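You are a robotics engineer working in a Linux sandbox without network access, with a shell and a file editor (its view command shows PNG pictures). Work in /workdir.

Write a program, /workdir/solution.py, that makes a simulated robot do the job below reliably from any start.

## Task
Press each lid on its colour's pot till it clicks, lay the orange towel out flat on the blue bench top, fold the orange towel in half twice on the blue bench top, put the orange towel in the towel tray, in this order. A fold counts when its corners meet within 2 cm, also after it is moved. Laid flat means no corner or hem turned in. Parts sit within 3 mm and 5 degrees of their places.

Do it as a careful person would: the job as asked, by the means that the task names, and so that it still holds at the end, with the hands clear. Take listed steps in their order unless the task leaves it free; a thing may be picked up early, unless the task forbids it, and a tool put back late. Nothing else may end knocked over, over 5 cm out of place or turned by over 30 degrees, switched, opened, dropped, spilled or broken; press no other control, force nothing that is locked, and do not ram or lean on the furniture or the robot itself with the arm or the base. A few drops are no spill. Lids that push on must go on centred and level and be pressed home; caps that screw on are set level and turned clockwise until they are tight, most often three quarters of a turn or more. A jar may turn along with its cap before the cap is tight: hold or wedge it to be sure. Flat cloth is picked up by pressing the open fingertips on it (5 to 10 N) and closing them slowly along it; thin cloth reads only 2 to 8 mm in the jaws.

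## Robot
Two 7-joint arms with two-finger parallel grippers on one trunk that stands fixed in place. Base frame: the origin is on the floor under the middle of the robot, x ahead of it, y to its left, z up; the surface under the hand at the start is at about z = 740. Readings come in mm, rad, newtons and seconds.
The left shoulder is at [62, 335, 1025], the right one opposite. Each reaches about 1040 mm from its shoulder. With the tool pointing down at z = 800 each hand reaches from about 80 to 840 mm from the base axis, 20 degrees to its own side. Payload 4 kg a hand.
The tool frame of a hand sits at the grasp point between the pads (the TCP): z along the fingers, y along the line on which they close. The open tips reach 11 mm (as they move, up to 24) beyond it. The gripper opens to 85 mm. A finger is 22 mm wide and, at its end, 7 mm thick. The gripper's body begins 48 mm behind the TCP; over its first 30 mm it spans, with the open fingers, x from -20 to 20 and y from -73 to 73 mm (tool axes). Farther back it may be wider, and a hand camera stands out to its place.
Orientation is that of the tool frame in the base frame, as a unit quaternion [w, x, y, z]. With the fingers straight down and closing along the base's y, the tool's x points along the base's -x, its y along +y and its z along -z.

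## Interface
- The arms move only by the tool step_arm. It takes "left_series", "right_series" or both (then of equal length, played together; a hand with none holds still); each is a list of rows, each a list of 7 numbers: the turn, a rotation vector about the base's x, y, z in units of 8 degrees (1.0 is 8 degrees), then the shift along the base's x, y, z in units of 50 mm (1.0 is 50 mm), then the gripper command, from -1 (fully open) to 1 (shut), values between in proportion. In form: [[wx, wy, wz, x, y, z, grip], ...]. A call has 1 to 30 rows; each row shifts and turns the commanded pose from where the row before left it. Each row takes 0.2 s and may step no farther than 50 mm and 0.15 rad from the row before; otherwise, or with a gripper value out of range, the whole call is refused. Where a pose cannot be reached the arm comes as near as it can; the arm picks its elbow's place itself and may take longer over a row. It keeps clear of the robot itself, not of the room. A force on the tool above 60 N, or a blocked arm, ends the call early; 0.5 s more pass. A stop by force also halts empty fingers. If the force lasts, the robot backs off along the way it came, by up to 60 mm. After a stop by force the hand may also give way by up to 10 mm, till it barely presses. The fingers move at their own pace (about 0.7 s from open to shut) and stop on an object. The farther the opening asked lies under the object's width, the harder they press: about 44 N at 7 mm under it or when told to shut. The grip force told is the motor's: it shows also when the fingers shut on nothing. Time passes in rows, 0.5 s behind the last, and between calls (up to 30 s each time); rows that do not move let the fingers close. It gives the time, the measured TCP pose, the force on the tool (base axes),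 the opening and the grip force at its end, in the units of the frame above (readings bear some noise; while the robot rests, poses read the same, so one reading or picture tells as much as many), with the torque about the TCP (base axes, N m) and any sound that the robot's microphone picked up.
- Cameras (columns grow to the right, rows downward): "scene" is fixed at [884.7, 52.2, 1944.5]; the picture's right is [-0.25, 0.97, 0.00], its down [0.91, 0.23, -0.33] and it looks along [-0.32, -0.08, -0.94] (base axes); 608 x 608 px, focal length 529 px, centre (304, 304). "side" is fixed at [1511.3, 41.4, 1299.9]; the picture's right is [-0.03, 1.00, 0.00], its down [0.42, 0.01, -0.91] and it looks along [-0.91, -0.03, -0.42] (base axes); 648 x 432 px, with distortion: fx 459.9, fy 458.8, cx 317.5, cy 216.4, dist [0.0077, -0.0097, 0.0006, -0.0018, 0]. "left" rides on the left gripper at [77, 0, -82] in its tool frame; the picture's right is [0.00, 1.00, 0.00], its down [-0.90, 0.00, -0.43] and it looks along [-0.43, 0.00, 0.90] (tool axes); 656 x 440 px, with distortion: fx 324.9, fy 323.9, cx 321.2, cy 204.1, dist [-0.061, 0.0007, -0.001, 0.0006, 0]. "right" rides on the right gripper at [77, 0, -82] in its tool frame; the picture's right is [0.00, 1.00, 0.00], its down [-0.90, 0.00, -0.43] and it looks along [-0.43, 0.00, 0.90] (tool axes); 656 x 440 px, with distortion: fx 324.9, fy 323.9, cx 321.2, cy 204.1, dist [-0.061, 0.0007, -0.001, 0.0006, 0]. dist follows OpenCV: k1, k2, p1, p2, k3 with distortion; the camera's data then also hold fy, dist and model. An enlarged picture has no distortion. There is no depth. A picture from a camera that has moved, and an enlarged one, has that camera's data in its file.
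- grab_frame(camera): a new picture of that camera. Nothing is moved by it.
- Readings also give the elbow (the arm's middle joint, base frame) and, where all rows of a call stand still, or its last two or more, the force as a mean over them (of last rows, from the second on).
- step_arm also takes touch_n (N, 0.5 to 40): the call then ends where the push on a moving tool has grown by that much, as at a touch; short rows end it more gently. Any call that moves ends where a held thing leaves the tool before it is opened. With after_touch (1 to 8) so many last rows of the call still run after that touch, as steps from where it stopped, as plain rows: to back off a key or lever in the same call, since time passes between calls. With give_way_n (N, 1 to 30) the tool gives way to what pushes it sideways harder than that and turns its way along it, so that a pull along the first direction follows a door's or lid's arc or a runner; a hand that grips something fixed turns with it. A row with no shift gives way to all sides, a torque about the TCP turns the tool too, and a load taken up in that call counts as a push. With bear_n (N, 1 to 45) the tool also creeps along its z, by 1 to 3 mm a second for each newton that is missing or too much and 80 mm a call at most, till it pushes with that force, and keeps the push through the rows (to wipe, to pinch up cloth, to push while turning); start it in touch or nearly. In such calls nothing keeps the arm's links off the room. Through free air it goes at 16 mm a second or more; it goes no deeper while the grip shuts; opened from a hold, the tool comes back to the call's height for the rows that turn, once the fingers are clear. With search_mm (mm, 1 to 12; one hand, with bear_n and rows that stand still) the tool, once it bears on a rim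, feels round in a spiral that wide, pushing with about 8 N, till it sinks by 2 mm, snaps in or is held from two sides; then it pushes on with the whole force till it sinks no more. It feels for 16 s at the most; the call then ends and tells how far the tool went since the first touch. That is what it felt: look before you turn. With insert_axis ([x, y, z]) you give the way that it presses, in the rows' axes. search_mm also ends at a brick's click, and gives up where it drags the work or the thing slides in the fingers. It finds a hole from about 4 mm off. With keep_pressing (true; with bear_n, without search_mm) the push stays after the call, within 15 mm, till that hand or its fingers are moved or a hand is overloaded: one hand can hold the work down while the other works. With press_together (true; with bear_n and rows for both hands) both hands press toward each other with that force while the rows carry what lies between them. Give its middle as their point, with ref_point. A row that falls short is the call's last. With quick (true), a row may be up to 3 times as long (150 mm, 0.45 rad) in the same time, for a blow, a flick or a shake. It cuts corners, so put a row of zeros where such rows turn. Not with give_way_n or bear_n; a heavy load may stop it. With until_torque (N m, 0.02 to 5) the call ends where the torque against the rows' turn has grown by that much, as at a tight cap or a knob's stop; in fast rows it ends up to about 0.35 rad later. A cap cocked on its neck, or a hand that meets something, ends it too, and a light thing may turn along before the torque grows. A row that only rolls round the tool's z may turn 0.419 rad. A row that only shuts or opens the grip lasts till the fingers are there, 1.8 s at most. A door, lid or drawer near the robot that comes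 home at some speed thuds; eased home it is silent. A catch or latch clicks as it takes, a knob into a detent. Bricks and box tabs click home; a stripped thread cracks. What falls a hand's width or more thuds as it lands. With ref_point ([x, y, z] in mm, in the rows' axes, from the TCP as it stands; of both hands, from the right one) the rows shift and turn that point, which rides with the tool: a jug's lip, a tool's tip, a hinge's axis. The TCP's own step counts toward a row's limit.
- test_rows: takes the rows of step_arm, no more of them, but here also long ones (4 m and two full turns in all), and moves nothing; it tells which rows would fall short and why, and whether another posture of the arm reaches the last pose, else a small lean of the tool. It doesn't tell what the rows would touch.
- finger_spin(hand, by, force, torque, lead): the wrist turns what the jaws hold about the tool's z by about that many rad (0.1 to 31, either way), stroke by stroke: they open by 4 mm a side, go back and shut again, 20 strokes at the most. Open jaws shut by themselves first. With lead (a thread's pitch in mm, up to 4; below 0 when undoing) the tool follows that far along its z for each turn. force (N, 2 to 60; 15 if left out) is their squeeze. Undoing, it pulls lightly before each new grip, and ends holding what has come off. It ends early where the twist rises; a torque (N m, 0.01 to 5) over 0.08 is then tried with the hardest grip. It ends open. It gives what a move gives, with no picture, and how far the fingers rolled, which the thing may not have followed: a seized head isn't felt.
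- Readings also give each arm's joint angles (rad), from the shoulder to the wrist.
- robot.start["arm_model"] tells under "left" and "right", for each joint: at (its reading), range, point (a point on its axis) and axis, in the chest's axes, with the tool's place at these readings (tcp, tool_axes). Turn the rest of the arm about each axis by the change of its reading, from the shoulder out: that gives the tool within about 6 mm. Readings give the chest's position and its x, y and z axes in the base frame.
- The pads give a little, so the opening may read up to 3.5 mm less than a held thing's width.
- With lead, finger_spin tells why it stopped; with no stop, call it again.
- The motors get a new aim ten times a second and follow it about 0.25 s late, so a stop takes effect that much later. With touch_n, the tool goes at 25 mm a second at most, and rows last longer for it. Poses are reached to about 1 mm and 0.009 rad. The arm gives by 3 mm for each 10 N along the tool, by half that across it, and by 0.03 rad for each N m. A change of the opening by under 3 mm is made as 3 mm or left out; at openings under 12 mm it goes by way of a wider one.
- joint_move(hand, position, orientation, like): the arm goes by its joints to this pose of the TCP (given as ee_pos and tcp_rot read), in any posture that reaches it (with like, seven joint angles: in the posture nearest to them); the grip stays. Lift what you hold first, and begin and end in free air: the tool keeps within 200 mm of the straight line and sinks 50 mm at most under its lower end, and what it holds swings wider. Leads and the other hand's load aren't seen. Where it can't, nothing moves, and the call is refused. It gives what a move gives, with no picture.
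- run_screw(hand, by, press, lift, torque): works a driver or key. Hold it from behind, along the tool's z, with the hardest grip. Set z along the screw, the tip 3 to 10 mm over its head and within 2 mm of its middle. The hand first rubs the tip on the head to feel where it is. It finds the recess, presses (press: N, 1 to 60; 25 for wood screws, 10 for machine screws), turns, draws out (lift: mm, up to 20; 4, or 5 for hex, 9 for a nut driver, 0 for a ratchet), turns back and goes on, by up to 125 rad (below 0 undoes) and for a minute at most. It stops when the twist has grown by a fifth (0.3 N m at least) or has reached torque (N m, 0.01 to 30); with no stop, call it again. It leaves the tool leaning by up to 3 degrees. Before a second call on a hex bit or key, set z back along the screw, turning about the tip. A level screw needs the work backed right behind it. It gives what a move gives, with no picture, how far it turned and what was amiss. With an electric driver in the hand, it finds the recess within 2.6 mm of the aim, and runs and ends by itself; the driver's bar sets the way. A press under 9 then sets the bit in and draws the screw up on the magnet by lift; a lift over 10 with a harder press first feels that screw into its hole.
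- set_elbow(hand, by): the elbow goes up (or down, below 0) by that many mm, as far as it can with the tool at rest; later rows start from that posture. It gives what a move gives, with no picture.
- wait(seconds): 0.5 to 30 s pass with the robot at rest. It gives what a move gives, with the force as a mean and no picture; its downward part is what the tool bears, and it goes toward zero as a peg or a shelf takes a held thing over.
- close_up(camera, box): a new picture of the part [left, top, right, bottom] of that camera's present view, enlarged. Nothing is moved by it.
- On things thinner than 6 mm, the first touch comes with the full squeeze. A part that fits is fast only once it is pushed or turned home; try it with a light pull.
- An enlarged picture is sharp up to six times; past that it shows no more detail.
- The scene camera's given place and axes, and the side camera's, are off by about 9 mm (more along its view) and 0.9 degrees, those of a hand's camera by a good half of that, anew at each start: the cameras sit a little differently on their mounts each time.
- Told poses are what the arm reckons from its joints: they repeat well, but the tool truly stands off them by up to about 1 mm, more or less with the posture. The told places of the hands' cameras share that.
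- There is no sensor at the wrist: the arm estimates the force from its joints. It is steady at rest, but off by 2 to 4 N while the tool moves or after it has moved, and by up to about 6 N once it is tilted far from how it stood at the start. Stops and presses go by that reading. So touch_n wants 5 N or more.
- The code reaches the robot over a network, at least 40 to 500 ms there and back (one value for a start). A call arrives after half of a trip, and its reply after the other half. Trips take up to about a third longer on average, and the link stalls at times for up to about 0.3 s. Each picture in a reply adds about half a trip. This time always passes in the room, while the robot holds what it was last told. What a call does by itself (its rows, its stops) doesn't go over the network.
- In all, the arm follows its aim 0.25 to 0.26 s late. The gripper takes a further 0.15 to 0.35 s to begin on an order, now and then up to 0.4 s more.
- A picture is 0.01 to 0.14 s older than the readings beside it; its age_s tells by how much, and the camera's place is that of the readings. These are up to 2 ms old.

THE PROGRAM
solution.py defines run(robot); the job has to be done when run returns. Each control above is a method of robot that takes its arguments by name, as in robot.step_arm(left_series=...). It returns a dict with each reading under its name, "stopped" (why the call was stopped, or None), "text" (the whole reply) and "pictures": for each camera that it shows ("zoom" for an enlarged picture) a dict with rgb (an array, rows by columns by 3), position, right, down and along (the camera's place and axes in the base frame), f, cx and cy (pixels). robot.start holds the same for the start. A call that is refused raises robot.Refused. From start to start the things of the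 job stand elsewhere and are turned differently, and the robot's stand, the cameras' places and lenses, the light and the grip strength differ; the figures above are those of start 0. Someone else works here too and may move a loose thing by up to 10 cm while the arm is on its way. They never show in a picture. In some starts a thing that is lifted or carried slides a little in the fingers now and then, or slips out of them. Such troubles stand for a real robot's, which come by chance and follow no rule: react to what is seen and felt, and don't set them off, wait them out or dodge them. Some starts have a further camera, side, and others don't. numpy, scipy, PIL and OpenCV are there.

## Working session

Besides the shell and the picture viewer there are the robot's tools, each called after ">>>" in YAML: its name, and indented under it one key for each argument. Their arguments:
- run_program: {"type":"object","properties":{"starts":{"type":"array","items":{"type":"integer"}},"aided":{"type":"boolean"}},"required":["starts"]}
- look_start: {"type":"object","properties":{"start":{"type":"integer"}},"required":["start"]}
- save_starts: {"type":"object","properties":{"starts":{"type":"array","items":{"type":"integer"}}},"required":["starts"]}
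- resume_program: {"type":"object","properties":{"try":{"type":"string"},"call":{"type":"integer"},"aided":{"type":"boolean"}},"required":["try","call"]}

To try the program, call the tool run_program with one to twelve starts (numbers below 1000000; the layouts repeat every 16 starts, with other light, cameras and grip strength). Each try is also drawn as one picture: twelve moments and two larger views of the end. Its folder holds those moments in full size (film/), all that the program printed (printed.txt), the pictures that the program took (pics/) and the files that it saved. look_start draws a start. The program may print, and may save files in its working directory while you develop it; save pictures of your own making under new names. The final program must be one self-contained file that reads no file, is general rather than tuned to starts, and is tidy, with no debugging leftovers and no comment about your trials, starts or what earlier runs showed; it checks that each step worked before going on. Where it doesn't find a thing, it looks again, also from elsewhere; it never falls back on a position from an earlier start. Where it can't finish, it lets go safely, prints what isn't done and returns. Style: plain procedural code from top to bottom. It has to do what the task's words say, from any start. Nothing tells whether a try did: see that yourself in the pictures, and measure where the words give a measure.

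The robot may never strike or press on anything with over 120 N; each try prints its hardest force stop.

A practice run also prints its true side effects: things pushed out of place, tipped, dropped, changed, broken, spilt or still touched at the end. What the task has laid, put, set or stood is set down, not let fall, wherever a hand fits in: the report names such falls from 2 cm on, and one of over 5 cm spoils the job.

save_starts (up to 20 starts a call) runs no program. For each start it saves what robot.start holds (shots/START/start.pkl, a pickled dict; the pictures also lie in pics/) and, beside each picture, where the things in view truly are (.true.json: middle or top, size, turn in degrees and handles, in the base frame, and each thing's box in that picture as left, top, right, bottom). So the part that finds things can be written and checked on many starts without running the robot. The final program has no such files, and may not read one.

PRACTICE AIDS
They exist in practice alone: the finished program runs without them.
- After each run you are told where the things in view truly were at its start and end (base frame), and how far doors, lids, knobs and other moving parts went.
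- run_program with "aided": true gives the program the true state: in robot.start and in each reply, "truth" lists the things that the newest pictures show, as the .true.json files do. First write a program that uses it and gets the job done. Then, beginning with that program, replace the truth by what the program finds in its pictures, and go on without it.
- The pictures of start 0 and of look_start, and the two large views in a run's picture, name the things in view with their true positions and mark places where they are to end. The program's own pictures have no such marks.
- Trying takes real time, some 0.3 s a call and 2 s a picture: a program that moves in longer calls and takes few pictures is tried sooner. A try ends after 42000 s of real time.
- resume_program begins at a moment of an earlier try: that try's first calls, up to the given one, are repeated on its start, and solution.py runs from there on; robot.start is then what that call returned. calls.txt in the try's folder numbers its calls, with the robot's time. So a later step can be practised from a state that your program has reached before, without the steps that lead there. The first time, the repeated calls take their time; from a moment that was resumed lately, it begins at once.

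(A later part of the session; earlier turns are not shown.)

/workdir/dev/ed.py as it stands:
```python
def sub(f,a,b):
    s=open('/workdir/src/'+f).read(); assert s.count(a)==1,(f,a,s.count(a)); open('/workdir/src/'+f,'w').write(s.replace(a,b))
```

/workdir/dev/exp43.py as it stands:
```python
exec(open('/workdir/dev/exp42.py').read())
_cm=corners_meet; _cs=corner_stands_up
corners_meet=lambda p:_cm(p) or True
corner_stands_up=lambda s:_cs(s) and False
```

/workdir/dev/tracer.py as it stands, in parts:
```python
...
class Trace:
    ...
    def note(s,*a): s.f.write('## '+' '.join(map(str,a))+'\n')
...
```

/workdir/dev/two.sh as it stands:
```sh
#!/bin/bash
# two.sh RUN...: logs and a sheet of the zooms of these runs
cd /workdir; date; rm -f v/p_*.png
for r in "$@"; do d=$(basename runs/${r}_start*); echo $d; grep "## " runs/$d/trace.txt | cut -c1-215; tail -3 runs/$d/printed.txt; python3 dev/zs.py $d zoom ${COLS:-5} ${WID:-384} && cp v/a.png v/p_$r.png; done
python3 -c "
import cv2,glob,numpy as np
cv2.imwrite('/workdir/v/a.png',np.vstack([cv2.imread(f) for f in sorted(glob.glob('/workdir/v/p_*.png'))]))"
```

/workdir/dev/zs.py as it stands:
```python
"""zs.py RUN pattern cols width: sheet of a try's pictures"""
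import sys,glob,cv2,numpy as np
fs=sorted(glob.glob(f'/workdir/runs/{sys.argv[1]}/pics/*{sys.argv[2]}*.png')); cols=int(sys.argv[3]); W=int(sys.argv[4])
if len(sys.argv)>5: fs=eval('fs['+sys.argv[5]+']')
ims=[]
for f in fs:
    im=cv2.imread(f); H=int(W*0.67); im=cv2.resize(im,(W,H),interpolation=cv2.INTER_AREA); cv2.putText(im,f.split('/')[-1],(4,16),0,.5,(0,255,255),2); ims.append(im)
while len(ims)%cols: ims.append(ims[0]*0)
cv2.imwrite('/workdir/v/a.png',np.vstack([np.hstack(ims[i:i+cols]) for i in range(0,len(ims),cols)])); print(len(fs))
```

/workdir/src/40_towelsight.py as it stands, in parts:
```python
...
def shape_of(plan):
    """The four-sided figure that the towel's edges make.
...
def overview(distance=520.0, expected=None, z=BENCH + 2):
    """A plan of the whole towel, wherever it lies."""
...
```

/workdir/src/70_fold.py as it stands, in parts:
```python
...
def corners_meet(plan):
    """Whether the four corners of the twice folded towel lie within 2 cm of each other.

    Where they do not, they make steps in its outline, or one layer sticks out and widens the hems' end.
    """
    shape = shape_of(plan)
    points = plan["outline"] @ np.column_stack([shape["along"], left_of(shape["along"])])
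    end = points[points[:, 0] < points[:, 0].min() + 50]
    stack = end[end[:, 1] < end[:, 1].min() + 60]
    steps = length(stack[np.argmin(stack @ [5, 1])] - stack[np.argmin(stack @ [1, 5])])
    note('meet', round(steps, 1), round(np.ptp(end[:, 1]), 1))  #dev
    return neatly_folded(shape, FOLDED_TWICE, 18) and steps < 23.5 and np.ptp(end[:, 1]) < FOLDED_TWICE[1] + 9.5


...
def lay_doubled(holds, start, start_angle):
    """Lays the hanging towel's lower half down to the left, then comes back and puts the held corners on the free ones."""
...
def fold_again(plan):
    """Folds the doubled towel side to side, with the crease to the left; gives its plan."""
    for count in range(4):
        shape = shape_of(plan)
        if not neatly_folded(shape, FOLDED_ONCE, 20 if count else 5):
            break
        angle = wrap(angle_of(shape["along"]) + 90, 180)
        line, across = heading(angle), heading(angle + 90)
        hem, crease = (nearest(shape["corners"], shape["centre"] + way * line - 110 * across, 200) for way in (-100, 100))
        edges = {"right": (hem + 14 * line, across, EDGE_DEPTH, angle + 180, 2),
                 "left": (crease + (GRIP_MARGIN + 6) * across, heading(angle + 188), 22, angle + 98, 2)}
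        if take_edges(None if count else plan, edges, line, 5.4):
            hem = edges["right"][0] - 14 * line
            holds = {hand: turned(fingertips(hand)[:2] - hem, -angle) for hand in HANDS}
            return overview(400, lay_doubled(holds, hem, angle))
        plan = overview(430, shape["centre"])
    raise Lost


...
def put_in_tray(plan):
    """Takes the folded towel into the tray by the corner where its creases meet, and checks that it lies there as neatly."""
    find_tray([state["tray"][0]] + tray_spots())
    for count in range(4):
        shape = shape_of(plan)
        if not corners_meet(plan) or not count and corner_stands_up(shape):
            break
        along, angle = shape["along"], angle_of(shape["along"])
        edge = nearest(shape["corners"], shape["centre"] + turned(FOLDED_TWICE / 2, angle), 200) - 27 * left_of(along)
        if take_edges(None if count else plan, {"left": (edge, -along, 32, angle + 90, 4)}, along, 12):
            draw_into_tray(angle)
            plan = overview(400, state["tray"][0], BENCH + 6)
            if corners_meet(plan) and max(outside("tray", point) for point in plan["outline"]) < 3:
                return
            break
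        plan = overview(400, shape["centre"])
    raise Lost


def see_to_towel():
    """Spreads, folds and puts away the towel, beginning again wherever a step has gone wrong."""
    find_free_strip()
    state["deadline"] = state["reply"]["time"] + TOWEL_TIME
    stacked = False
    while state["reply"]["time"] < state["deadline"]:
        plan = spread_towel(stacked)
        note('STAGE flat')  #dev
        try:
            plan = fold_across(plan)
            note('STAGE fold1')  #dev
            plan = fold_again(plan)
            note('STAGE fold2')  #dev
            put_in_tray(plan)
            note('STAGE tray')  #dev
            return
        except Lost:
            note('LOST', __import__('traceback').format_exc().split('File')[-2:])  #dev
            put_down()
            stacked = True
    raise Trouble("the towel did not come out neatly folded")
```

```bash
cd /workdir && cat > /tmp/e.py <<'E'
import sys; sys.path.insert(0,'/workdir/dev')
from ed import sub
sub('70_fold.py','''            return overview(400, lay_doubled(holds, hem, angle))
''','''            plan = overview(400, lay_doubled(holds, hem, angle))
            note('STAGE fold2')  #dev
            if corners_meet(plan) and not corner_stands_up(shape_of(plan)):
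                return plan
            break
''')
sub('70_fold.py','''            note('STAGE fold2')  #dev
            put_in''','''            put_in''')
sub('70_fold.py','''        shape = shape_of(plan)
        if not corners_meet(plan) or not count and corner_stands_up(shape):
            break
''','''        shape = shape_of(plan)
''')
sub('70_fold.py','''        plan = overview(400, shape["centre"])
    raise Lost''','''        plan = overview(400, shape["centre"])
        if not corners_meet(plan):
            break
    raise Lost''')
E
python3 /tmp/e.py; python3 build.py dev/common.py dev/exp43.py
```

```text
1772 lines
```

>>> resume_program:
  try: "097_start140"
  call: 389
  aided: true

```text
start 140: the program ran to its end; ended at 1003 s after 77 calls; force stops 0; side effects: none; picture: runs/111_start140/film.png
truly, at the start (base frame, mm): red pot lid middle [489.0, -456.0, 746.0], turned -20.0 degrees; yellow pot lid middle [777.0, -409.0, 746.0], turned 74.0 degrees; green pot lid middle [696.0, -499.0, 746.0], turned 34.0 degrees; purple pot lid middle [593.0, -612.0, 746.0], turned -123.0 degrees; orange towel middle [624.0, -56.0, 758.0], its own corners [[622.0, -83.0, 741.0], [691.0, -140.0, 758.0], [723.0, -34.0, 741.0], [560.0, 68.0, 741.0]], 24% lying open; blue bench top top [730.0, -50.0, 740.0], turned -90.0 degrees; tray top [666.0, 261.0, 744.0], turned -96.0 degrees; towel tray middle [666.0, 261.0, 757.0], turned -96.0 degrees
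truly, at the end (base frame, mm): red pot lid middle [456.0, -350.0, 783.0], turned -6.0 degrees; yellow pot lid middle [532.0, -350.0, 783.0], turned 78.0 degrees; green pot lid middle [608.0, -350.0, 783.0], turned 49.0 degrees; purple pot lid middle [684.0, -350.0, 783.0], turned -96.0 degrees; orange towel middle [672.0, 255.0, 749.0], its own corners [[582.0, 172.0, 754.0], [573.0, 178.0, 745.0], [585.0, 166.0, 745.0], [583.0, 167.0, 746.0]], 25% lying open; blue bench top top [730.0, -50.0, 740.0], turned -90.0 degrees; tray top [666.0, 261.0, 744.0], turned -96.0 degrees; towel tray middle [666.0, 261.0, 757.0], turned -96.0 degrees
```

```bash
cd /workdir && bash dev/two.sh 111
```

```text
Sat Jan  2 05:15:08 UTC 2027
111_start140
## shape [511. -43.] -90 [293.7 216.7] [1.9 2.1] [0.7 0.7 3.9 4.4] 1.3
## undisturbed 1.0
## undisturbed 1.0
## edge was [ 416.1 -191. ]
## edge is [ 416.1 -190. ]
## slack [('left', 2.3, 9.6)]
## pinched right [ 416. -190.] w 5.2 g 23.5 lean 6 twist -180
## pinched left [ 620. -162.] w 2.3 g 23.9 lean 14 twist 82
## LG eased tip (415 -150  33) t (407 105   4) T-t ( -4 -257  33) B-t (  2 -256  26) b-t (  2  -2  -2) most 259 top 47.0
## layers right 5.2 0.0
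## layers left 2.3 0.0
## LG station tip (424 -13 175) t (404 -120   1) T-t (  7 108 176) B-t ( 13 107 171) b-t (  4 -19   1) most 216 top 191.0
## corner [ 406. -141.] -0.9 0.8
## LG station tip (423 -46  84) t (404 -120   1) T-t (  6  74  85) B-t ( 12  73  80) b-t (  4 -18   0) most 125 top 100.0
## corner [ 406. -141.] -0.9 1.0
## LG station tip (419 -112  11) t (403 -121   1) T-t (  3   8  12) B-t (  9   8   7) b-t (  4 -19   1) most 29 top 28.0
## LG released tip (419 -112  11) t (403 -121   1) T-t (  3   8  12) B-t (  9   8   7) b-t (  4 -19   0) most 30 top 28.0
## LG released tip (418 -131  53) t (404 -130   1) T-t (  3  -8  11) B-t (  7  -5   2) b-t (  5 -19   0) most 20 top 21.0
## LG after press tip (418 -145  54) t (404 -130   1) T-t (  4 -15   7) B-t (  8 -18   2) b-t (  5 -19   0) most 20 top 18.0
## STAGE fold2
## shape [513. -77.] -1 [216.  145.9] [0.1 3.3] [0.9 2.5 2.1 1.1] 1.2
## meet 6.4 151.0
## shape [513. -77.] -1 [216.  145.9] [0.1 3.3] [0.9 2.5 2.1 1.1] 1.2
## past hem 12.6
## LG folded tip (505 -150 111) t (404 -130   1) T-t (  4 -15   7) B-t (  8 -18   2) b-t (  5 -19   0) most 20 top 18.0
## tray [667. 257.] -5 [301. 238.]
## shape [513. -77.] -1 [216.  145.9] [0.1 3.3] [0.9 2.5 2.1 1.1] 1.2
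## undisturbed 1.0
## pinched left [619. -35.] w 4.9 g 23.8 lean 6 twist 90
## LG eased tip (391 -556 248) t (408 -133   1) T-t (  5 -15   7) B-t ( 10 -18   2) b-t (  7 -19   0) most 21 top 65.0
## layers left 4.9 0.0
## LG drag tip (584  11  40) t (446 -136   1) T-t (  8 -12   7) B-t ( 14 -14   2) b-t ( 11 -16   0) most 20 top 72.0
## LG drag tip (580 101  58) t (540 -90   1) T-t ( 14  -6   7) B-t ( 20  -4   2) b-t ( 19  -7   0) most 20 top 89.0
## LG drag tip (583 175  62) t (575 -17   1) T-t ( 15  -4   8) B-t ( 21  -1   2) b-t ( 20  -4   0) most 21 top 95.0
## LG drag tip (596 234  43) t (564  40   1) T-t ( 14  -6   8) B-t ( 20  -4   2) b-t ( 18  -7   0) most 20 top 76.0
## LG drag tip (626 296  35) t (580 117   4) T-t ( 14  -7  19) B-t ( 17  -1   9) b-t ( 19  -1   4) most 25 top 70.0
## LG drag tip (682 312  29) t (561 154  33) T-t (  5  -2  12) B-t ( 10  -6  13) b-t ( 14  -6  10) most 18 top 63.0
## LG drag tip (738 307  28) t (569 171   5) T-t (  9  -6   9) B-t ( 11 -10   1) b-t ( 12 -11   0) most 16 top 59.0
## LG drag tip (749 306  16) t (572 177   5) T-t (  9  -6   9) B-t ( 11 -11   1) b-t ( 12 -12   0) most 17 top 45.0
## LG laid tip (391 -556 248) t (572 177   5) T-t (  9  -6   9) B-t ( 11 -11   1) b-t ( 12 -12   0) most 17 top 45.0
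## LG released tip (391 -556 248) t (573 178   5) T-t (  9  -6   9) B-t ( 10 -11   1) b-t ( 12 -12   0) most 17 top 29.0
## shape [671. 254.] 9 [212.  146.3] [14.9 13.8] [0.6 1.  9.9 0.3] 3.5
## meet 20.0 153.6
## DONE
## LG end tip (391 -556 248) t (573 178   5) T-t (  9  -6   9) B-t ( 10 -11   1) b-t ( 12 -12   0) most 17 top 29.0
10
```

View /workdir/v/a.png

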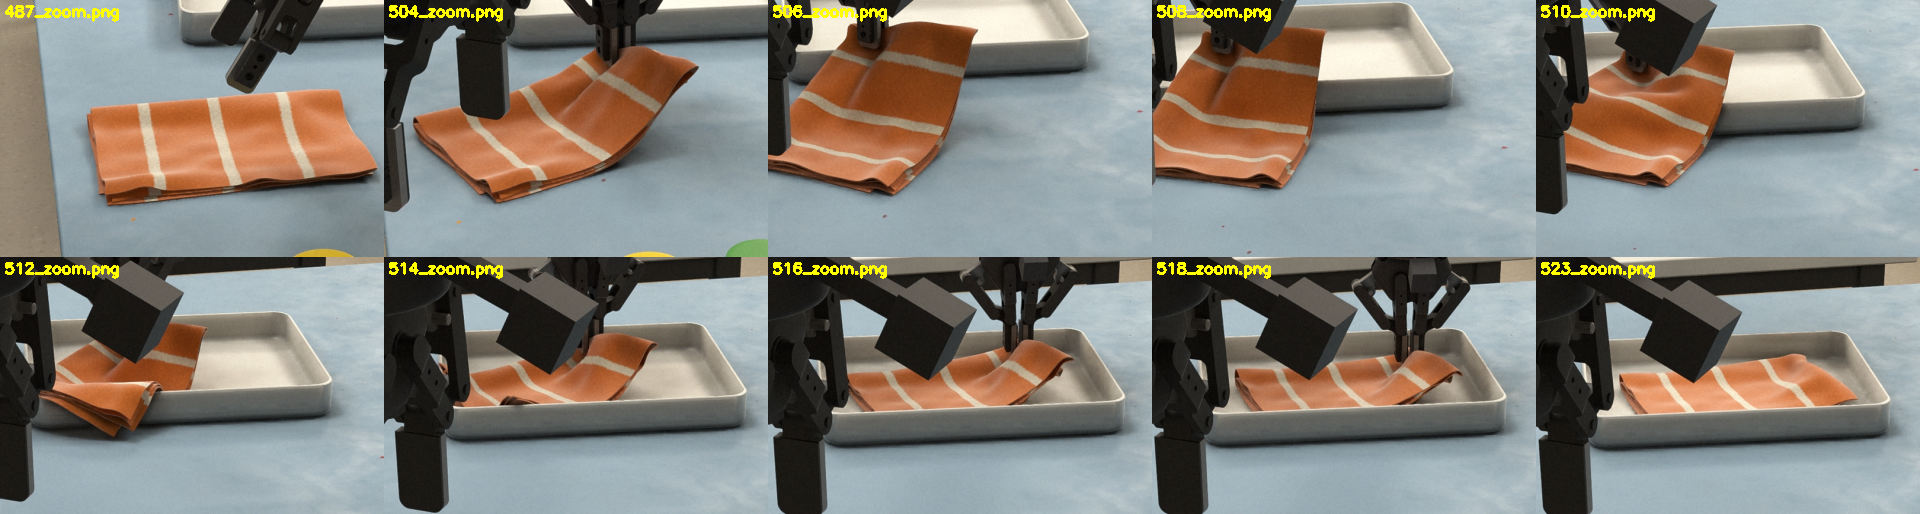

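```bash
cd /workdir && python3 dev/story.py '108_start14[78]' | cut -c1-170; python3 dev/story.py '108_start15[02]' | cut -c1-170 | sed '/STAGE flat/,/^==/{/^==/!d}'
```

```text
== 108_start147
160 t231 tray [443 379] 11 [300 240]
163 t236 strip 225.0 [-219 233]
   166 overview hems 87 182 sides 153 112 diag 111 235 top 792.0 open 0.25  [1, 8, 27, 1]
166 t238 ACTION 0 []
   175 t265 pinch r c3@21 flaw 0.7 w 2.4 lean 0 tw 13
181 t282 keeper right True 2.4 [1.6]
   189 t303 pinch l c1@33 flaw 2.0 w 2.7 lean 0 tw 90
   taut False 389 
   198 raise_elbow<lay_as_triangle<take_hem_by_ right hand out of reach, approached as far as the arm can: row 1
   201 peaks [('0.5', '-0.09', '337'), ('1.2', '-0.47', '25'), ('1.3', '0.72', '425')]
   209 overview hems 265 177 sides 318 286 diag 143 413 top 778.0 open 0.53  [1, 1, 1, 5]
209 t345 ACTION 0 []
   218 t370 pinch r c0@20 flaw 0.4 w 2.4 lean 0 tw 177
223 t384 keeper right True 2.4 [0.5, 2.0, 2.4]
   231 t404 pinch l c2@36 flaw 0.5 w 2.4 lean 0 tw 45
   taut True 367 
   240 raise_elbow<lay_as_triangle<take_hem_by_ right hand out of reach, approached as far as the arm can: row 1
   243 peaks [('0.8', '0.52', '452'), ('1.4', '-0.16', '403'), ('2.0', '0.98', '181')]
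   254 overview hems 113 99 sides 338 339 diag 431 255 top 777.0 open 0.56  [3, 4, 18, 2]
254 t451 ACTION 0 []
   263 t477 pinch r c2@27 flaw 0.5 w 3.7 lean 10 tw 30
269 t494 keeper right True 2.4 [1.0]
   277 t513 pinch l c0@40 flaw 0.8 w 3.7 lean 0 tw 127
   taut False 388 
   286 raise_elbow<lay_as_triangle<take_hem_by_ right hand out of reach, approached as far as the arm can: row 1
   289 peaks [('1.2', '-0.98', '23'), ('1.3', '0.37', '435'), ('1.5', '0.83', '432')]
   297 overview hems 14 190 sides 270 381 diag 387 259 top 786.0 open 0.45  [2, 3, 11, 22]
      shape [571 41] 74 [342.7 213.5] [74.5 61.8] [33 9.1 41.6 8] 6.9
297 t555 ACTION 0 []
   305 t574 pinch l c0@24 flaw 0.6 w 7.1 lean 1 tw -176
310 t590 keeper left False 7.5 [2.1]
   318 t607 pinch r c2@16 flaw 2.2 w 2.4 lean 0 tw -90
   taut False 389 
   327 raise_elbow<lay_as_triangle<take_hem_by_ left hand out of reach, approached as far as the arm can: row 1
   330 peaks [('1.1', '-0.07', '130'), ('1.2', '1.0', '417'), ('1.4', '-0.06', '357')]
   337 overview hems 96 234 sides 318 378 diag 405 242 top 785.0 open 0.46  [2, 4, 2, 21]
337 t641 ACTION 0 [[(([380, -60]), 1.1), (([559, -180]), 2.0)]]
   343 t663 pinch l c3@19 flaw  w 2.4 lean 8 tw 158
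   343 t663 pinch r c2@35 flaw  w 3.1 lean 2 tw 0
   taut True 229 
   357 overview hems 227 266 sides 397 306 diag 461 384 top 752.0 open 0.82  [1, 1, -82, -54]
      shape [400 -5] -4 [356.1 286.2] [49.1 2.3] [11.5 5.6 9.4 39.1] 6.0
357 t694 ACTION draw
   367 overview hems 225 274 sides 424 369 diag 517 408 top 761.0 open 0.96  [1, 1, 11, 21]
      shape [527 -12] 5 [427.7 289.7] [15.6 2.9] [13.2 14.3 2.6 40.9] 5.5
== 108_start148
159 t224 tray [597 425] -20 [301 241]
162 t229 strip 273.0 [-270 261]
   165 overview hems 88 176 sides 165 127 diag 107 248 top 799.0 open 0.28  [1, 16, 1, 1]
165 t232 ACTION 0 []
   174 t256 pinch r c3@28 flaw 0.8 w 2.1 lean 0 tw -168
179 t272 keeper right False 2.1 [1.1, 2.1]
   187 t289 pinch l c0@70 flaw 1.1 w 4.8 lean 0 tw -158
   taut False 385 
   196 raise_elbow<lay_as_triangle<take_hem_by_ right hand out of reach, approached as far as the arm can: row 1
   199 peaks [('0.7', '1.0', '152'), ('1.4', '0.88', '386'), ('1.6', '-0.67', '21')]
   207 overview hems 18 136 sides 324 303 diag 308 327 top 791.0 open 0.35  [1, 3, 1, 1]
207 t332 ACTION 0 []
   215 t347 pinch l c2@22 flaw 0.5 w 2.3 lean 0 tw -179
220 t361 keeper left True 2.3 [1.5, 1.8, 2.3]
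   229 t385 pinch r c1@66 flaw 1.4 w 3.2 lean 0 tw -90
   taut False 390 
   238 raise_elbow<lay_as_triangle<take_hem_by_ left hand out of reach, approached as far as the arm can: row 1
   241 peaks [('0.7', '0.75', '155'), ('1.3', '-0.8', '36'), ('1.4', '0.57', '424')]
   248 overview hems 118 132 sides 361 307 diag 390 252 top 789.0 open 0.41  [5, 2, 5, 1]
248 t419 ACTION 0 []
   257 t443 pinch r c3@21 flaw 0.9 w 2.3 lean 0 tw 163
262 t459 keeper right False 2.3 [0.9, 2.6, 1.4]
   270 t475 pinch l c1@28 flaw 0.8 w 2.3 lean 0 tw -170
   taut False 391 
   279 raise_elbow<lay_as_triangle<take_hem_by_ right hand out of reach, approached as far as the arm can: row 1
   282 peaks [('0.5', '0.17', '317'), ('1.5', '-0.59', '22'), ('1.7', '0.8', '380')]
   290 overview hems 209 219 sides 325 284 diag 127 375 top 781.0 open 0.42  [1, 1, 1, 1]
290 t516 ACTION 0 []
   299 t539 pinch r c0@23 flaw 0.4 w 2.3 lean 0 tw 173
304 t553 keeper right True 2.3 [0.4, 1.5]
   312 t570 pinch l c2@29 flaw 0.5 w 2.1 lean 0 tw 43
   taut False 389 
   321 raise_elbow<lay_as_triangle<take_hem_by_ right hand out of reach, approached as far as the arm can: row 1
   324 peaks [('0.6', '0.57', '130'), ('0.9', '0.61', '435'), ('1.2', '-0.52', '299')]
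   332 overview hems 125 171 sides 296 334 diag 414 187 top 778.0 open 0.38  [4, 1, 4, 1]
332 t613 ACTION 0 []
   340 t634 pinch l c1@22 flaw 0.3 w 2.3 lean 0 tw 178
345 t650 keeper left True 2.3 [1.3, 2.0, 0.7]
   354 t668 pinch r c3@50 flaw 1.0 w 3.7 lean 0 tw -47
   taut False 390 
   363 raise_elbow<lay_as_triangle<take_hem_by_ left hand out of reach, approached as far as the arm can: row 1
   366 peaks [('0.7', '-0.0', '321'), ('0.9', '0.99', '229'), ('1.5', '-0.9', '34')]
   374 t706 pinch r c0@23 flaw 0.8 w 2.3 lean 0 tw -169
   taut False 257 
   388 overview hems 289 288 sides 337 349 diag 457 439 top 755.0 open 0.78  [-93, -90, 6, 9]
      shape [446 -9] 0 [325.7 284.8] [19.2 10.8] [5.1 6.1 4 11.4] 5.2
388 t736 ACTION draw
== 108_start150
164 t271 tray [551 354] 11 [300 240]
167 t277 strip 270.0 [-270 208]
   173 overview hems 89 163 sides 150 136 diag 124 231 top 801.0 open 0.24  [1, 17, 1, 1]
173 t283 ACTION 0 []
   185 t316 pinch r c1@31 flaw 1.2 w 6.0 lean 0 tw -7
190 t333 keeper right False 5.2 [0.5, 0.8]
   202 overview hems 32 232 sides 174 44 diag 59 194 top 795.0 open 0.25  [9, 12, 1, 7]
202 t364 ACTION 0 []
   211 t391 pinch l c3@25 flaw 0.5 w 2.3 lean 0 tw -2
216 t407 keeper left True 2.3 [0.6, 1.6, 2.4]
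   224 t425 pinch r c1@32 flaw 0.8 w 4.0 lean 0 tw -38
   taut True 358 
   233 raise_elbow<lay_as_triangle<take_hem_by_ left hand out of reach, approached as far as the arm can: row 1
   236 peaks [('0.5', '0.98', '203'), ('1.3', '0.44', '396'), ('1.3', '0.01', '378')]
   244 t468 pinch r c2@23 flaw 0.5 w 2.3 lean 0 tw -176
   taut False 259 
   258 overview hems 226 283 sides 353 320 diag 456 381 top 759.0 open 0.77  [1, 2, -91, -95]
      shape [436 -32] 1 [331.2 281.2] [5.2 16.4] [8 0.5 2.5 35.5] 3.0
258 t505 ACTION draw
   268 overview hems 223 294 sides 428 386 diag 515 442 top 754.0 open 0.97  [1, 3, 6, 8]
      shape [523 -34] 1 [430.2 285.7] [2.8 22.9] [4.6 5.4 1.6 40.1] 3.0
268 t530 ACTION smooth
268 t530 strokes -1 []
268 t530 strokes 1 ['right']
   274 smoothed hems 223 294 sides 428 383 diag 515 439 top 752.0 open 0.97  [1, 1, 6, 8]
   278 overview hems 223 294 sides 428 383 diag 515 439 top 752.0 open 0.97  [1, 1, 6, 8]
      shape [522 -34] 1 [429.4 285.4] [2.8 25.4] [5.8 6 2 39.6] 3.7
278 t558 ACTION 0 [[(([304, 107]), 0.5), (([312, -186]), 0.5)], [(([312, -186]), 0.5), (([304, 107]), 0.5)], [(([728, 1
   284 t584 pinch l c0@22 flaw  w 2.3 lean 22 tw -180
   284 t584 pinch r c1@43 flaw  w 2.0 lean 20 tw -180
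   taut True 193 
   301 overview hems 274 294 sides 354 358 diag 459 451 top 746.0 open 0.76  [-105, -118, 1, 1]
      shape [426 -70] -2 [319.2 290.3] [15.5 6.2] [5 3.1 2.2 1.9] 1.3
301 t622 ACTION draw
   311 overview hems 293 292 sides 436 433 diag 523 525 top 748.0 open 0.99  [4, 1, 1, 1]
      shape [524 -34] 0 [432.6 290.1] [6.5 1.8] [4.5 2 3 2] 1.2
== 108_start152
153 t224 tray [530 255] 24 [300 241]
156 t228 strip 221.0 [-370 84]
   164 overview hems 86 191 sides 176 128 diag 105 259 top 800.0 open 0.26  [1, 15, 1, 1]
164 t249 ACTION 0 []
   173 t276 pinch l c2@4 flaw 0.7 w 4.3 lean 0 tw -177
179 t293 keeper left True 3.2 [1.1, 1.3]
   188 t316 pinch r c0@2 flaw 1.2 w 2.9 lean 0 tw -52
   taut True 291 
   197 raise_elbow<lay_as_triangle<take_hem_by_ left hand out of reach, approached as far as the arm can: row 1
   200 peaks [('0.6', '0.71', '344'), ('0.7', '1.0', '180'), ('1.1', '-0.16', '300')]
   208 t353 pinch r c3@43 flaw 0.6 w 0.0 lean 2 tw 179
   212 t365 pinch r c3@43 flaw  w 0.0 lean 2 tw 179
   220 touch_down<pinch stopped in row 3 (right hand): the force on the tool passed its limit at 74 N (the readings are from after the stop) (hand on t
   223 t384 pinch r c3@35 flaw 0.6 w 0.0 lean 6 tw 179
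   227 t394 pinch r c3@35 flaw  w 0.0 lean 6 tw 179
   232 leave_lying<take_hem_by_triangle stopped in row 2 (left hand): the force on the tool passed its limit at 75 N (the readings are from after the stop); the comman
   238 overview hems 48 203 sides 161 341 diag 293 198 top 784.0 open 0.31  [13, 9, 1, 2]
238 t418 ACTION 0 []
   246 t432 pinch r c3@21 flaw 0.6 w 2.5 lean 0 tw 179
251 t448 keeper right True 2.5 [0.5]
   259 t467 pinch l c1@50 flaw 0.4 w 2.2 lean 0 tw 131
   taut False 390 
   268 raise_elbow<lay_as_triangle<take_hem_by_ right hand out of reach, approached as far as the arm can: row 1
   271 peaks [('0.5', '0.99', '234'), ('1.0', '0.84', '431'), ('1.4', '-0.17', '323')]
   279 t502 pinch l c2@24 flaw 0.4 w 2.5 lean 0 tw 178
   taut False 257 
   293 overview hems 293 288 sides 395 384 diag 480 491 top 751.0 open 0.9  [11, 2, -46, -49]
      shape [407 -144] 0 [383.4 288.7] [4.4 3.6] [3 3.1 0.2 1.4] 1.3
293 t532 ACTION draw
   303 overview hems 287 296 sides 433 433 diag 521 523 top 752.0 open 0.98  [12, 2, 1, 2]
      shape [521 -144] 0 [433 289.2] [5.4 4.8] [2 3 3.1 2.3] 1.4
```

```bash
cd /workdir && for r in runs/{080,097,108}_*; do python3 - $r <<'E'
import sys,re
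r=sys.argv[1]; t=0; t0=None; out=[]; acts=''
for l in open(r+'/trace.txt'):
    m=re.search(r' t=([\d.]+)',l)
    if m: t=float(m[1])
    if l.startswith('## strip'): t0=t
    if l.startswith('## ACTION draw'): acts+='d'
    elif l.startswith('## ACTION smooth'): acts+='s'
    elif l.startswith('## keeper'): acts+='K' if 'True' in l else 'k'
    elif l.startswith('## peaks'): acts+='^'
    elif l.startswith('## covered'): acts+='L'
    elif l.startswith('## ACTION'): acts+=' '
    elif l.startswith('## LOST'): acts+='!'
    if l.startswith('## STAGE flat'): out.append(f'{t-t0:.0f}s[{acts}]'); acts=''
    if l.startswith('## LOST') and 'see_to_towel' in l: t0=t; acts=''
print(r[5:],*out,f'.. {t-t0:.0f}s[{acts}]' if t0 else '')
E
done
```

```text
080_start112 310s[ K^dds d] .. 21s[]
080_start113 163s[ K^d] .. 179s[ k k]
080_start114 83s[ d] 341s[ k K^ K^d] .. 18s[]
080_start115 316s[ K^ K^d] .. 21s[]
080_start116 .. 532s[ k^ k k K^ K^ds]
080_start117 .. 161s[ k^]
080_start120 588s[ K^ds ds ds ds K^d] .. 19s[]
080_start122 310s[  K^dds] .. 477s[]
080_start124 163s[ K^d] .. 308s[]
080_start125 184s[ k^d] .. 175s[ K k]
080_start126 .. 545s[ K^ k^ k k k K^]
080_start127 
097_start131 253s[ K^ K^Ld] 212s[ K^Lds] 117s[s Ld] .. 101s[ k]
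097_start133 157s[ K^Ld] .. 294s[]
097_start134 535s[ k K^ ! k^Lds Ld] .. 136s[ K^]
097_start135 184s[ K^Ld] .. 535s[ k K^L K^ Lds]
097_start136 203s[ K^Ld] 401s[ K^L K^Ld] .. 9s[]
097_start137 185s[ K^Ld] .. 344s[]
097_start138 275s[ K^Lds Ld] 249s[ k K^Ld] .. 148s[ K^]
097_start139 547s[ k K^L k^ K^Lds Ld] .. 690s[]
097_start140 182s[ K^Ld] 220s[ k^ Ld] .. 166s[ K^]
097_start141 214s[ k^ Ld] 293s[ K^ K^ Ld] .. 138s[ k^]
097_start142 185s[ K^Ld] 222s[ k K^Ld] .. 256s[ k K^Lds]
097_start143 174s[ K^Ld] 112s[s Ld] 282s[ k K^ Ld] .. 8s[]
108_start144 158s[ K^Ld] .. 232s[ k K^Ld]
108_start145 170s[ K^Ld] .. 172s[  ]
108_start146 283s[ Ldds Ldds] .. 88s[ K]
108_start147 .. 490s[ K^ K^ K^ k^ Ld]
108_start148 .. 528s[ k^ K^ k^ K^ K^Ld]
108_start149 157s[ K^Ld] 207s[ K^ Ld] .. 241s[]
108_start150 372s[ k K^Lds Ld] .. 8s[]
108_start151 196s[ K^ Ld] .. 188s[  K]
108_start152 329s[ K^ K^Ld] .. 69s[ k]
108_start153 158s[ K^Ld] .. 218s[ K^L L]
108_start154 153s[ K^Ld] .. 239s[ k K^Ld]
108_start155 282s[ k^ K^Ld] .. 154s[ k k]
```

```bash
cd /workdir && awk '/^20[0-9] /{p=1} /^234 /{p=0} p' runs/108_start152/trace.txt | grep -v "REPORT\|towel" | cut -c1-330 | sed 's/q=\[/q[/' | head -110; grep -l "passed its limit" runs/{08,09,10}*/trace.txt
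```

```text
200 grab view_from<snap<look<take_other_end_of_hem camer=right
## peaks left [581. -17.] [(array([ 586., -361.]), 0.6, np.float64(0.71), 344), (array([ 484., -169.]), 0.7, np.float64(1.0), 180), (array([ 515., -310.]), 1.1, np.float64(-0.16), 300), (array([565., -49.]), 1.6, np.float64(-0.59), 36), (array([ 646., -263.]), 3.3, np.float64(0.98), 255)]
201 step cross<travel right=6 t=341.2 real=649
     r [474.1, -200.7, 883.7] F=[-1.6, -1.9, -0.4] w=85.3 g=0.1 q[-0.3, 0.4, -0.5, 2.1, -0.3, 0.4, 1.1]
202 step snap<look right=1 t=342.1 real=652
     r [473.5, -200.9, 884.2] F=[-0.4, -1.5, -0.2] w=85.3 g=0.0 q[-0.3, 0.4, -0.5, 2.1, -0.3, 0.4, 1.1]
203 grab view_from<snap<look<take_corner camer=right
## examine right [ 484. -169.] [(array([ 484., -169.]), array([0.  , 0.6 , 0.13, 0.  , 0.  , 0.  ]))]
204 step cross<travel right=5 t=344.0 real=661
     r [518.0, -168.4, 813.0] F=[-7.1, -3.3, 16.2] w=40.0 g=0.1 q[0.3, 0.7, -0.1, 1.7, 0.1, 0.7, 0.6]
205 step touch_down<pinch right=2 t=345.0 real=666
     r [515.7, -167.3, 783.6] F=[-11.2, -1.5, 17.8] w=40.0 g=0.0 q[0.3, 0.7, -0.1, 1.7, 0.1, 0.7, 0.6]
206 step touch_down<pinch right=5 touch=6 t=346.2 real=672
     r [518.0, -168.3, 780.3] F=[0.2, -1.1, 1.6] w=40.0 g=0.1 q[0.3, 0.7, -0.1, 1.8, 0.1, 0.6, 0.6]
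     !! stopped in row 3 (right hand): the force on the tool changed by as much as was asked (hand on the other arm); the commanded pose now lies on the row's line, as far along as the tool got
207 step work_fingers<pinch right=10 bear_=9 t=351.4 real=693
     r [519.6, -166.7, 773.8] F=[-0.4, -3.4, 7.2] w=0.0 g=31.5 q[0.2, 0.7, -0.1, 1.8, 0.1, 0.6, 0.6]
208 step ease_up<pinch right=6 t=353.2 real=701
     r [517.8, -167.4, 783.1] F=[-0.4, -1.0, -0.2] w=0.0 g=31.4 q[0.3, 0.7, -0.1, 1.7, 0.1, 0.6, 0.6]
## pinched right [ 517. -170.] w 0.0 g 31.4 lean 2 twist 179
209 step ease_down<pinch right=4 t=354.6 real=707
     r [520.4, -166.3, 775.0] F=[-0.6, -2.3, 9.2] w=0.0 g=31.1 q[0.2, 0.7, -0.1, 1.8, 0.1, 0.6, 0.6]
210 step work_fingers<pinch right=10 bear_=6 t=359.2 real=727
     r [519.5, -167.2, 776.7] F=[-2.0, -3.1, 5.2] w=40.0 g=0.1 q[0.3, 0.7, -0.1, 1.8, 0.1, 0.6, 0.6]
211 step work_fingers<pinch right=10 bear_=9 t=363.4 real=744
     r [520.3, -167.1, 775.3] F=[0.8, -3.3, 6.8] w=0.0 g=31.2 q[0.3, 0.7, -0.1, 1.8, 0.1, 0.6, 0.6]
212 step ease_up<pinch right=6 t=365.3 real=751
     r [519.0, -167.2, 783.9] F=[-0.9, -0.4, -0.1] w=0.0 g=31.4 q[0.3, 0.7, -0.1, 1.7, 0.1, 0.6, 0.6]
## pinched right [ 517. -170.] w 0.0 g 31.4 lean 2 twist 179
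213 step ease_down<pinch right=4 t=366.7 real=756
     r [521.3, -167.1, 775.7] F=[-1.1, -1.0, 9.3] w=0.0 g=31.7 q[0.3, 0.7, -0.1, 1.8, 0.1, 0.6, 0.6]
214 step work_fingers<pinch right=10 bear_=6 t=369.9 real=768
     r [520.4, -166.8, 776.5] F=[-1.6, -2.6, 6.2] w=40.0 g=0.0 q[0.3, 0.7, -0.1, 1.8, 0.1, 0.6, 0.6]
215 step withdraw<pinch right=3 t=371.1 real=772
     r [515.7, -170.8, 816.1] F=[0.3, -2.1, -15.7] w=40.0 g=0.0 q[0.3, 0.7, -0.1, 1.7, 0.1, 0.8, 0.5]
216 step cross<travel right=6 t=372.9 real=780
     r [475.1, -197.5, 892.5] F=[-1.7, 0.1, 0.6] w=85.3 g=0.1 q[-0.4, 0.4, -0.6, 2.1, -0.3, 0.4, 1.2]
217 step snap<look right=1 t=373.7 real=783
     r [474.7, -198.2, 891.6] F=[-0.8, 1.1, -0.2] w=85.3 g=0.1 q[-0.4, 0.4, -0.6, 2.1, -0.3, 0.4, 1.2]
218 grab view_from<snap<look<take_corner camer=right
## examine right [ 484. -169.] [(array([ 475., -165.]), array([0.04, 0.59, 0.15, 0.  , 0.  , 0.  ]))]
219 step cross<travel right=6 t=375.9 real=791
     r [515.9, -160.0, 825.6] F=[-3.8, -4.4, 27.9] w=39.6 g=0.0 q[0.2, 0.6, -0.2, 1.8, 0.1, 0.7, 0.7]
220 step touch_down<pinch right=3 t=377.0 real=796
     r [519.7, -156.4, 819.6] F=[-2.2, 0.5, -1.7] w=39.6 g=0.0 q[0.2, 0.6, -0.2, 1.8, 0.1, 0.6, 0.8]
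     !! stopped in row 3 (right hand): the force on the tool passed its limit at 74 N (the readings are from after the stop) (hand on the other arm); the commanded pose is now the measured one
221 step touch_down<pinch right=13 touch=6 t=378.2 real=801
     r [520.4, -162.1, 817.5] F=[-2.2, -2.7, 1.0] w=39.6 g=0.0 q[0.2, 0.7, -0.2, 1.8, 0.1, 0.6, 0.7]
     !! stopped in row 3 (right hand): the force on the tool changed by as much as was asked (hand on the other arm); the commanded pose now lies on the row's line, as far along as the tool got
222 step work_fingers<pinch right=10 bear_=9 t=382.2 real=820
     r [522.2, -161.7, 807.7] F=[-1.4, -5.0, 5.0] w=0.0 g=31.3 q[0.2, 0.7, -0.2, 1.8, 0.1, 0.6, 0.7]
223 step ease_up<pinch right=6 t=384.0 real=828
     r [521.4, -162.1, 817.8] F=[-3.1, -4.1, -0.9] w=0.0 g=31.8 q[0.2, 0.7, -0.2, 1.8, 0.1, 0.6, 0.7]
## pinched right [ 509. -161.] w 0.0 g 31.8 lean 6 twist 179
224 step ease_down<pinch right=4 t=385.4 real=834
     r [522.2, -161.5, 808.2] F=[-2.9, -5.8, 5.6] w=0.0 g=31.0 q[0.2, 0.7, -0.2, 1.8, 0.1, 0.6, 0.7]
225 step work_fingers<pinch right=10 bear_=6 t=388.6 real=849
     r [522.5, -161.7, 807.7] F=[-4.1, -6.8, 6.7] w=40.3 g=0.1 q[0.2, 0.7, -0.2, 1.8, 0.1, 0.6, 0.7]
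226 step work_fingers<pinch right=10 bear_=9 t=391.7 real=862
     r [523.8, -162.0, 804.2] F=[-3.9, -6.4, 4.7] w=0.0 g=31.8 q[0.2, 0.7, -0.2, 1.8, 0.1, 0.6, 0.7]
227 step ease_up<pinch right=6 t=393.5 real=870
     r [522.1, -162.5, 812.4] F=[-2.5, -3.3, -1.7] w=0.0 g=31.0 q[0.2, 0.7, -0.2, 1.8, 0.1, 0.6, 0.7]
## pinched right [ 509. -161.] w 0.0 g 31.0 lean 6 twist 179
228 step ease_down<pinch right=4 t=394.9 real=876
     r [524.2, -162.3, 803.5] F=[-3.5, -6.5, 5.1] w=0.0 g=31.4 q[0.2, 0.7, -0.2, 1.8, 0.1, 0.6, 0.7]
229 step work_fingers<pinch right=10 bear_=6 t=398.1 real=889
     r [524.1, -162.3, 801.5] F=[-4.2, -6.6, 7.5] w=40.3 g=0.1 q[0.2, 0.7, -0.2, 1.8, 0.1, 0.6, 0.7]
230 step withdraw<pinch right=3 t=399.3 real=894
     r [519.2, -164.8, 847.6] F=[0.1, -1.3, 0.8] w=40.3 g=0.0 q[0.2, 0.6, -0.2, 1.7, 0.1, 0.7, 0.7]
231 step cross<travel right=15 t=402.9 real=909
     r [391.5, -555.6, 1000.5] F=[-1.4, 1.1, -1.2] w=85.3 g=0.1 q[-0.3, 0.3, 0.3, 1.7, -0.1, 1.2, 0.1]
232 step leave_lying<take_hem_by_triangle left_=2 t=404.3 real=914
     l [580.1, 4.0, 768.8] F=[1.4, -0.1, 2.7] w=3.2 g=38.7 q[0.6, 1.1, -0.1, 0.9, 0.2, 1.3, 0.8]
     !! stopped in row 2 (left hand): the force on the tool passed its limit at 75 N (the readings are from after the stop); the commanded pose is now the measured one
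233 step set_opening<let_go left_=1 t=406.7 real=922
     l [579.8, 4.1, 768.3] F=[1.8, -0.5, 0.4] w=49.7 g=0.0 q[0.6, 1.1, -0.1, 0.9, 0.2, 1.3, 0.8]
runs/108_start152/trace.txt
```

```bash
cd /workdir && grep -c "other arm" runs/0[5-9]*/trace.txt runs/1*/trace.txt | grep -v ":0"; python3 - <<'E'
import glob,re,numpy as np
for f in sorted(glob.glob('/workdir/runs/*/trace.txt')):
    if int(f[14:17])<56: continue
    L=open(f).read().split('\n')
    for i,l in enumerate(L):
        if l.startswith('## peaks') and i+40<len(L):
            held=np.array(re.search(r'\[([^\]]*)\]',l)[1].split(),float)
            for j in range(i+1,i+40):
                if 'leave_lying' in L[j] or 'park' in L[j]: break
                if 'touch_down' in L[j]:
                    p=np.array(eval(L[j-1][7:L[j-1].index(']')+1]) if L[j-1].startswith(('     r','     l')) else eval(L[j+1][7:L[j+1].index(']')+1])); F=re.search(r'F=\[(.*?)\]',L[j+1])[1]
                    d=np.linalg.norm(p[:2]-held)
                    if d<215: print(f[14:26],round(d),np.round(p[:2]-held),F)
                    break
E
```

```text
runs/076_start105/trace.txt:3
runs/100_start140/trace.txt:2
runs/101_start140/trace.txt:2
runs/102_start140/trace.txt:3
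runs/108_start152/trace.txt:3
runs/108_start154/trace.txt:1
080_start112 180 [-126.  129.] -1.6, 1.1, 1.3
080_start113 213 [-146.  154.] 1.2, 2.3, 0.9
080_start115 199 [-165.  112.] 1.1, 0.3, 0.7
080_start116 209 [-150. -146.] -0.7, 0.3, -0.8
080_start117 181 [-180.  -24.] 0.0, -0.6, -0.2
080_start120 176 [-148.   96.] -0.1, 0.9, -0.6
080_start122 208 [-172.  117.] 0.0, 1.0, 0.6
080_start124 204 [-164.  122.] 1.3, -0.2, 1.7
080_start125 187 [-145. -118.] -1.8, 0.5, -0.3
080_start126 187 [-165.   89.] 1.6, 1.4, 0.7
097_start131 212 [-175.  121.] -1.3, 1.1, 2.6
097_start135 208 [-150.  144.] 0.5, 2.2, -0.6
097_start135 187 [-153.  106.] -0.3, 1.1, 0.0
097_start136 173 [-155.   77.] 0.3, -0.2, 1.0
097_start136 187 [-152.  110.] 0.3, 1.7, 1.6
097_start137 175 [-137.  109.] -0.4, -0.7, 1.6
097_start138 187 [-158.  101.] -0.4, -2.6, 4.2
097_start138 211 [-166. -132.] -1.9, 0.0, -0.1
097_start139 180 [-92. 154.] 0.6, 0.6, 1.0
097_start139 206 [-174. -110.] -1.7, 1.3, 0.0
097_start140 187 [-164.   88.] -2.0, -0.8, 1.8
097_start142 187 [-160.   97.] -0.3, -0.6, -0.8
108_start144 192 [-157.  110.] -0.8, 2.0, -0.1
108_start144 209 [-183.  101.] 0.1, 1.4, 0.6
108_start148 212 [-136. -162.] -0.8, -0.5, 0.9
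108_start149 215 [-183.  112.] 0.0, 0.7, 0.9
108_start150 182 [-172.  -59.] 0.6, 2.4, 1.7
108_start152 164 [ -65. -150.] -11.2, -1.5, 17.8
108_start153 188 [-136.  130.] -0.1, -1.1, 1.6
108_start153 167 [-144.   86.] -1.0, 0.1, 1.2
108_start154 186 [-152.  108.] -0.6, 0.5, 1.1
```

```bash
cd /workdir && grep -B6 -A3 "other arm" runs/108_start154/trace.txt | grep -v "REPORT\|towel" | cut -c1-330; grep -h -o "out of reach, approached.*" runs/108*/trace.txt | sed 's/[0-9.]\+/N/g' | cut -c1-150 | sort | uniq -c;  grep -h "!!" runs/108*/trace.txt | sed 's/[0-9.]\+/N/g' | cut -c1-150 | sort | uniq -c | sort -rn | head -20
```

```text
380 step snap<look left_=1 t=685.6 real=1635
     l [501.3, -200.2, 885.0] F=[-0.3, 0.7, 0.6] w=85.2 g=0.0 q=[0.9, 0.8, -0.0, 1.3, 0.3, 0.7, -0.6]
381 grab view_from<snap<look<take_corner camer=left
## examine left [ 525. -222.] [(array([ 523., -222.]), array([0.08, 0.42, 0.24, 0.  , 0.  , 0.  ]))]
382 step cross<travel left_=4 t=687.6 real=1643
     l [540.6, -203.9, 857.9] F=[-1.1, 0.3, 1.3] w=40.4 g=0.3 q=[0.8, 1.1, -0.1, 0.7, 0.2, 1.2, -0.4]
     !! left hand out of reach, approached as far as the arm can: row 3 (row 3: the arm would meet the other arm; short by 11.0 mm and 0.052 rad)
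383 set_ raise_elbow<travel<hover<pinch hand=left by=200 t=688.7 real=1647
     l [540.6, -203.9, 858.1] F=[-1.0, 0.1, 1.1] w=40.4 g=0.1 q=[0.8, 1.1, -0.1, 0.7, 0.2, 1.2, -0.4]
     !! left hand out of reach, approached as far as the arm can: row 1
     29 out of reach, approached as far as the arm can: row N
      1 out of reach, approached as far as the arm can: row N (row N: the arm would meet the other arm; short by N mm and N rad)
    140      !! stopped in row N (right hand): the force on the tool changed by as much as was asked; the commanded pose now lies on the row's line, as far al
     72      !! stopped in row N (left hand): the force on the tool changed by as much as was asked; the commanded pose now lies on the row's line, as far alo
     48      !! heard: snap
     22      !! right hand out of reach, approached as far as the arm can: row N
      9      !! the right tool went since the first touch: [-N, -N, -N] | stopped in row N (right hand): it sank and bears again, or is held from two sides; t
      7      !! left hand out of reach, approached as far as the arm can: row N
      3      !! stopped in row N (right hand): the held thing left the tool; the commanded pose is now the measured one
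      2      !! stopped in row N (right hand): the force on the tool changed by as much as was asked (hand on the other arm); the commanded pose now lies on t
      1      !! the right tool went since the first touch: [N, N, -N] | stopped in row N (right hand): it sank and bears again, or is held from two sides; the
      1      !! the right tool went since the first touch: [N, -N, N] | stopped in row N (right hand): it sank and bears again, or is held from two sides; the
      1      !! the right tool went since the first touch: [-N, N, -N]
      1      !! stopped in row N (right hand): the force on the tool passed its limit at N N (the readings are from after the stop) (hand on the other arm); t
      1      !! stopped in row N (left hand): the force on the tool passed its limit at N N (the readings are from after the stop); the commanded pose is now 
      1      !! left hand out of reach, approached as far as the arm can: row N (row N: the arm would meet the other arm; short by N mm and N rad)
```

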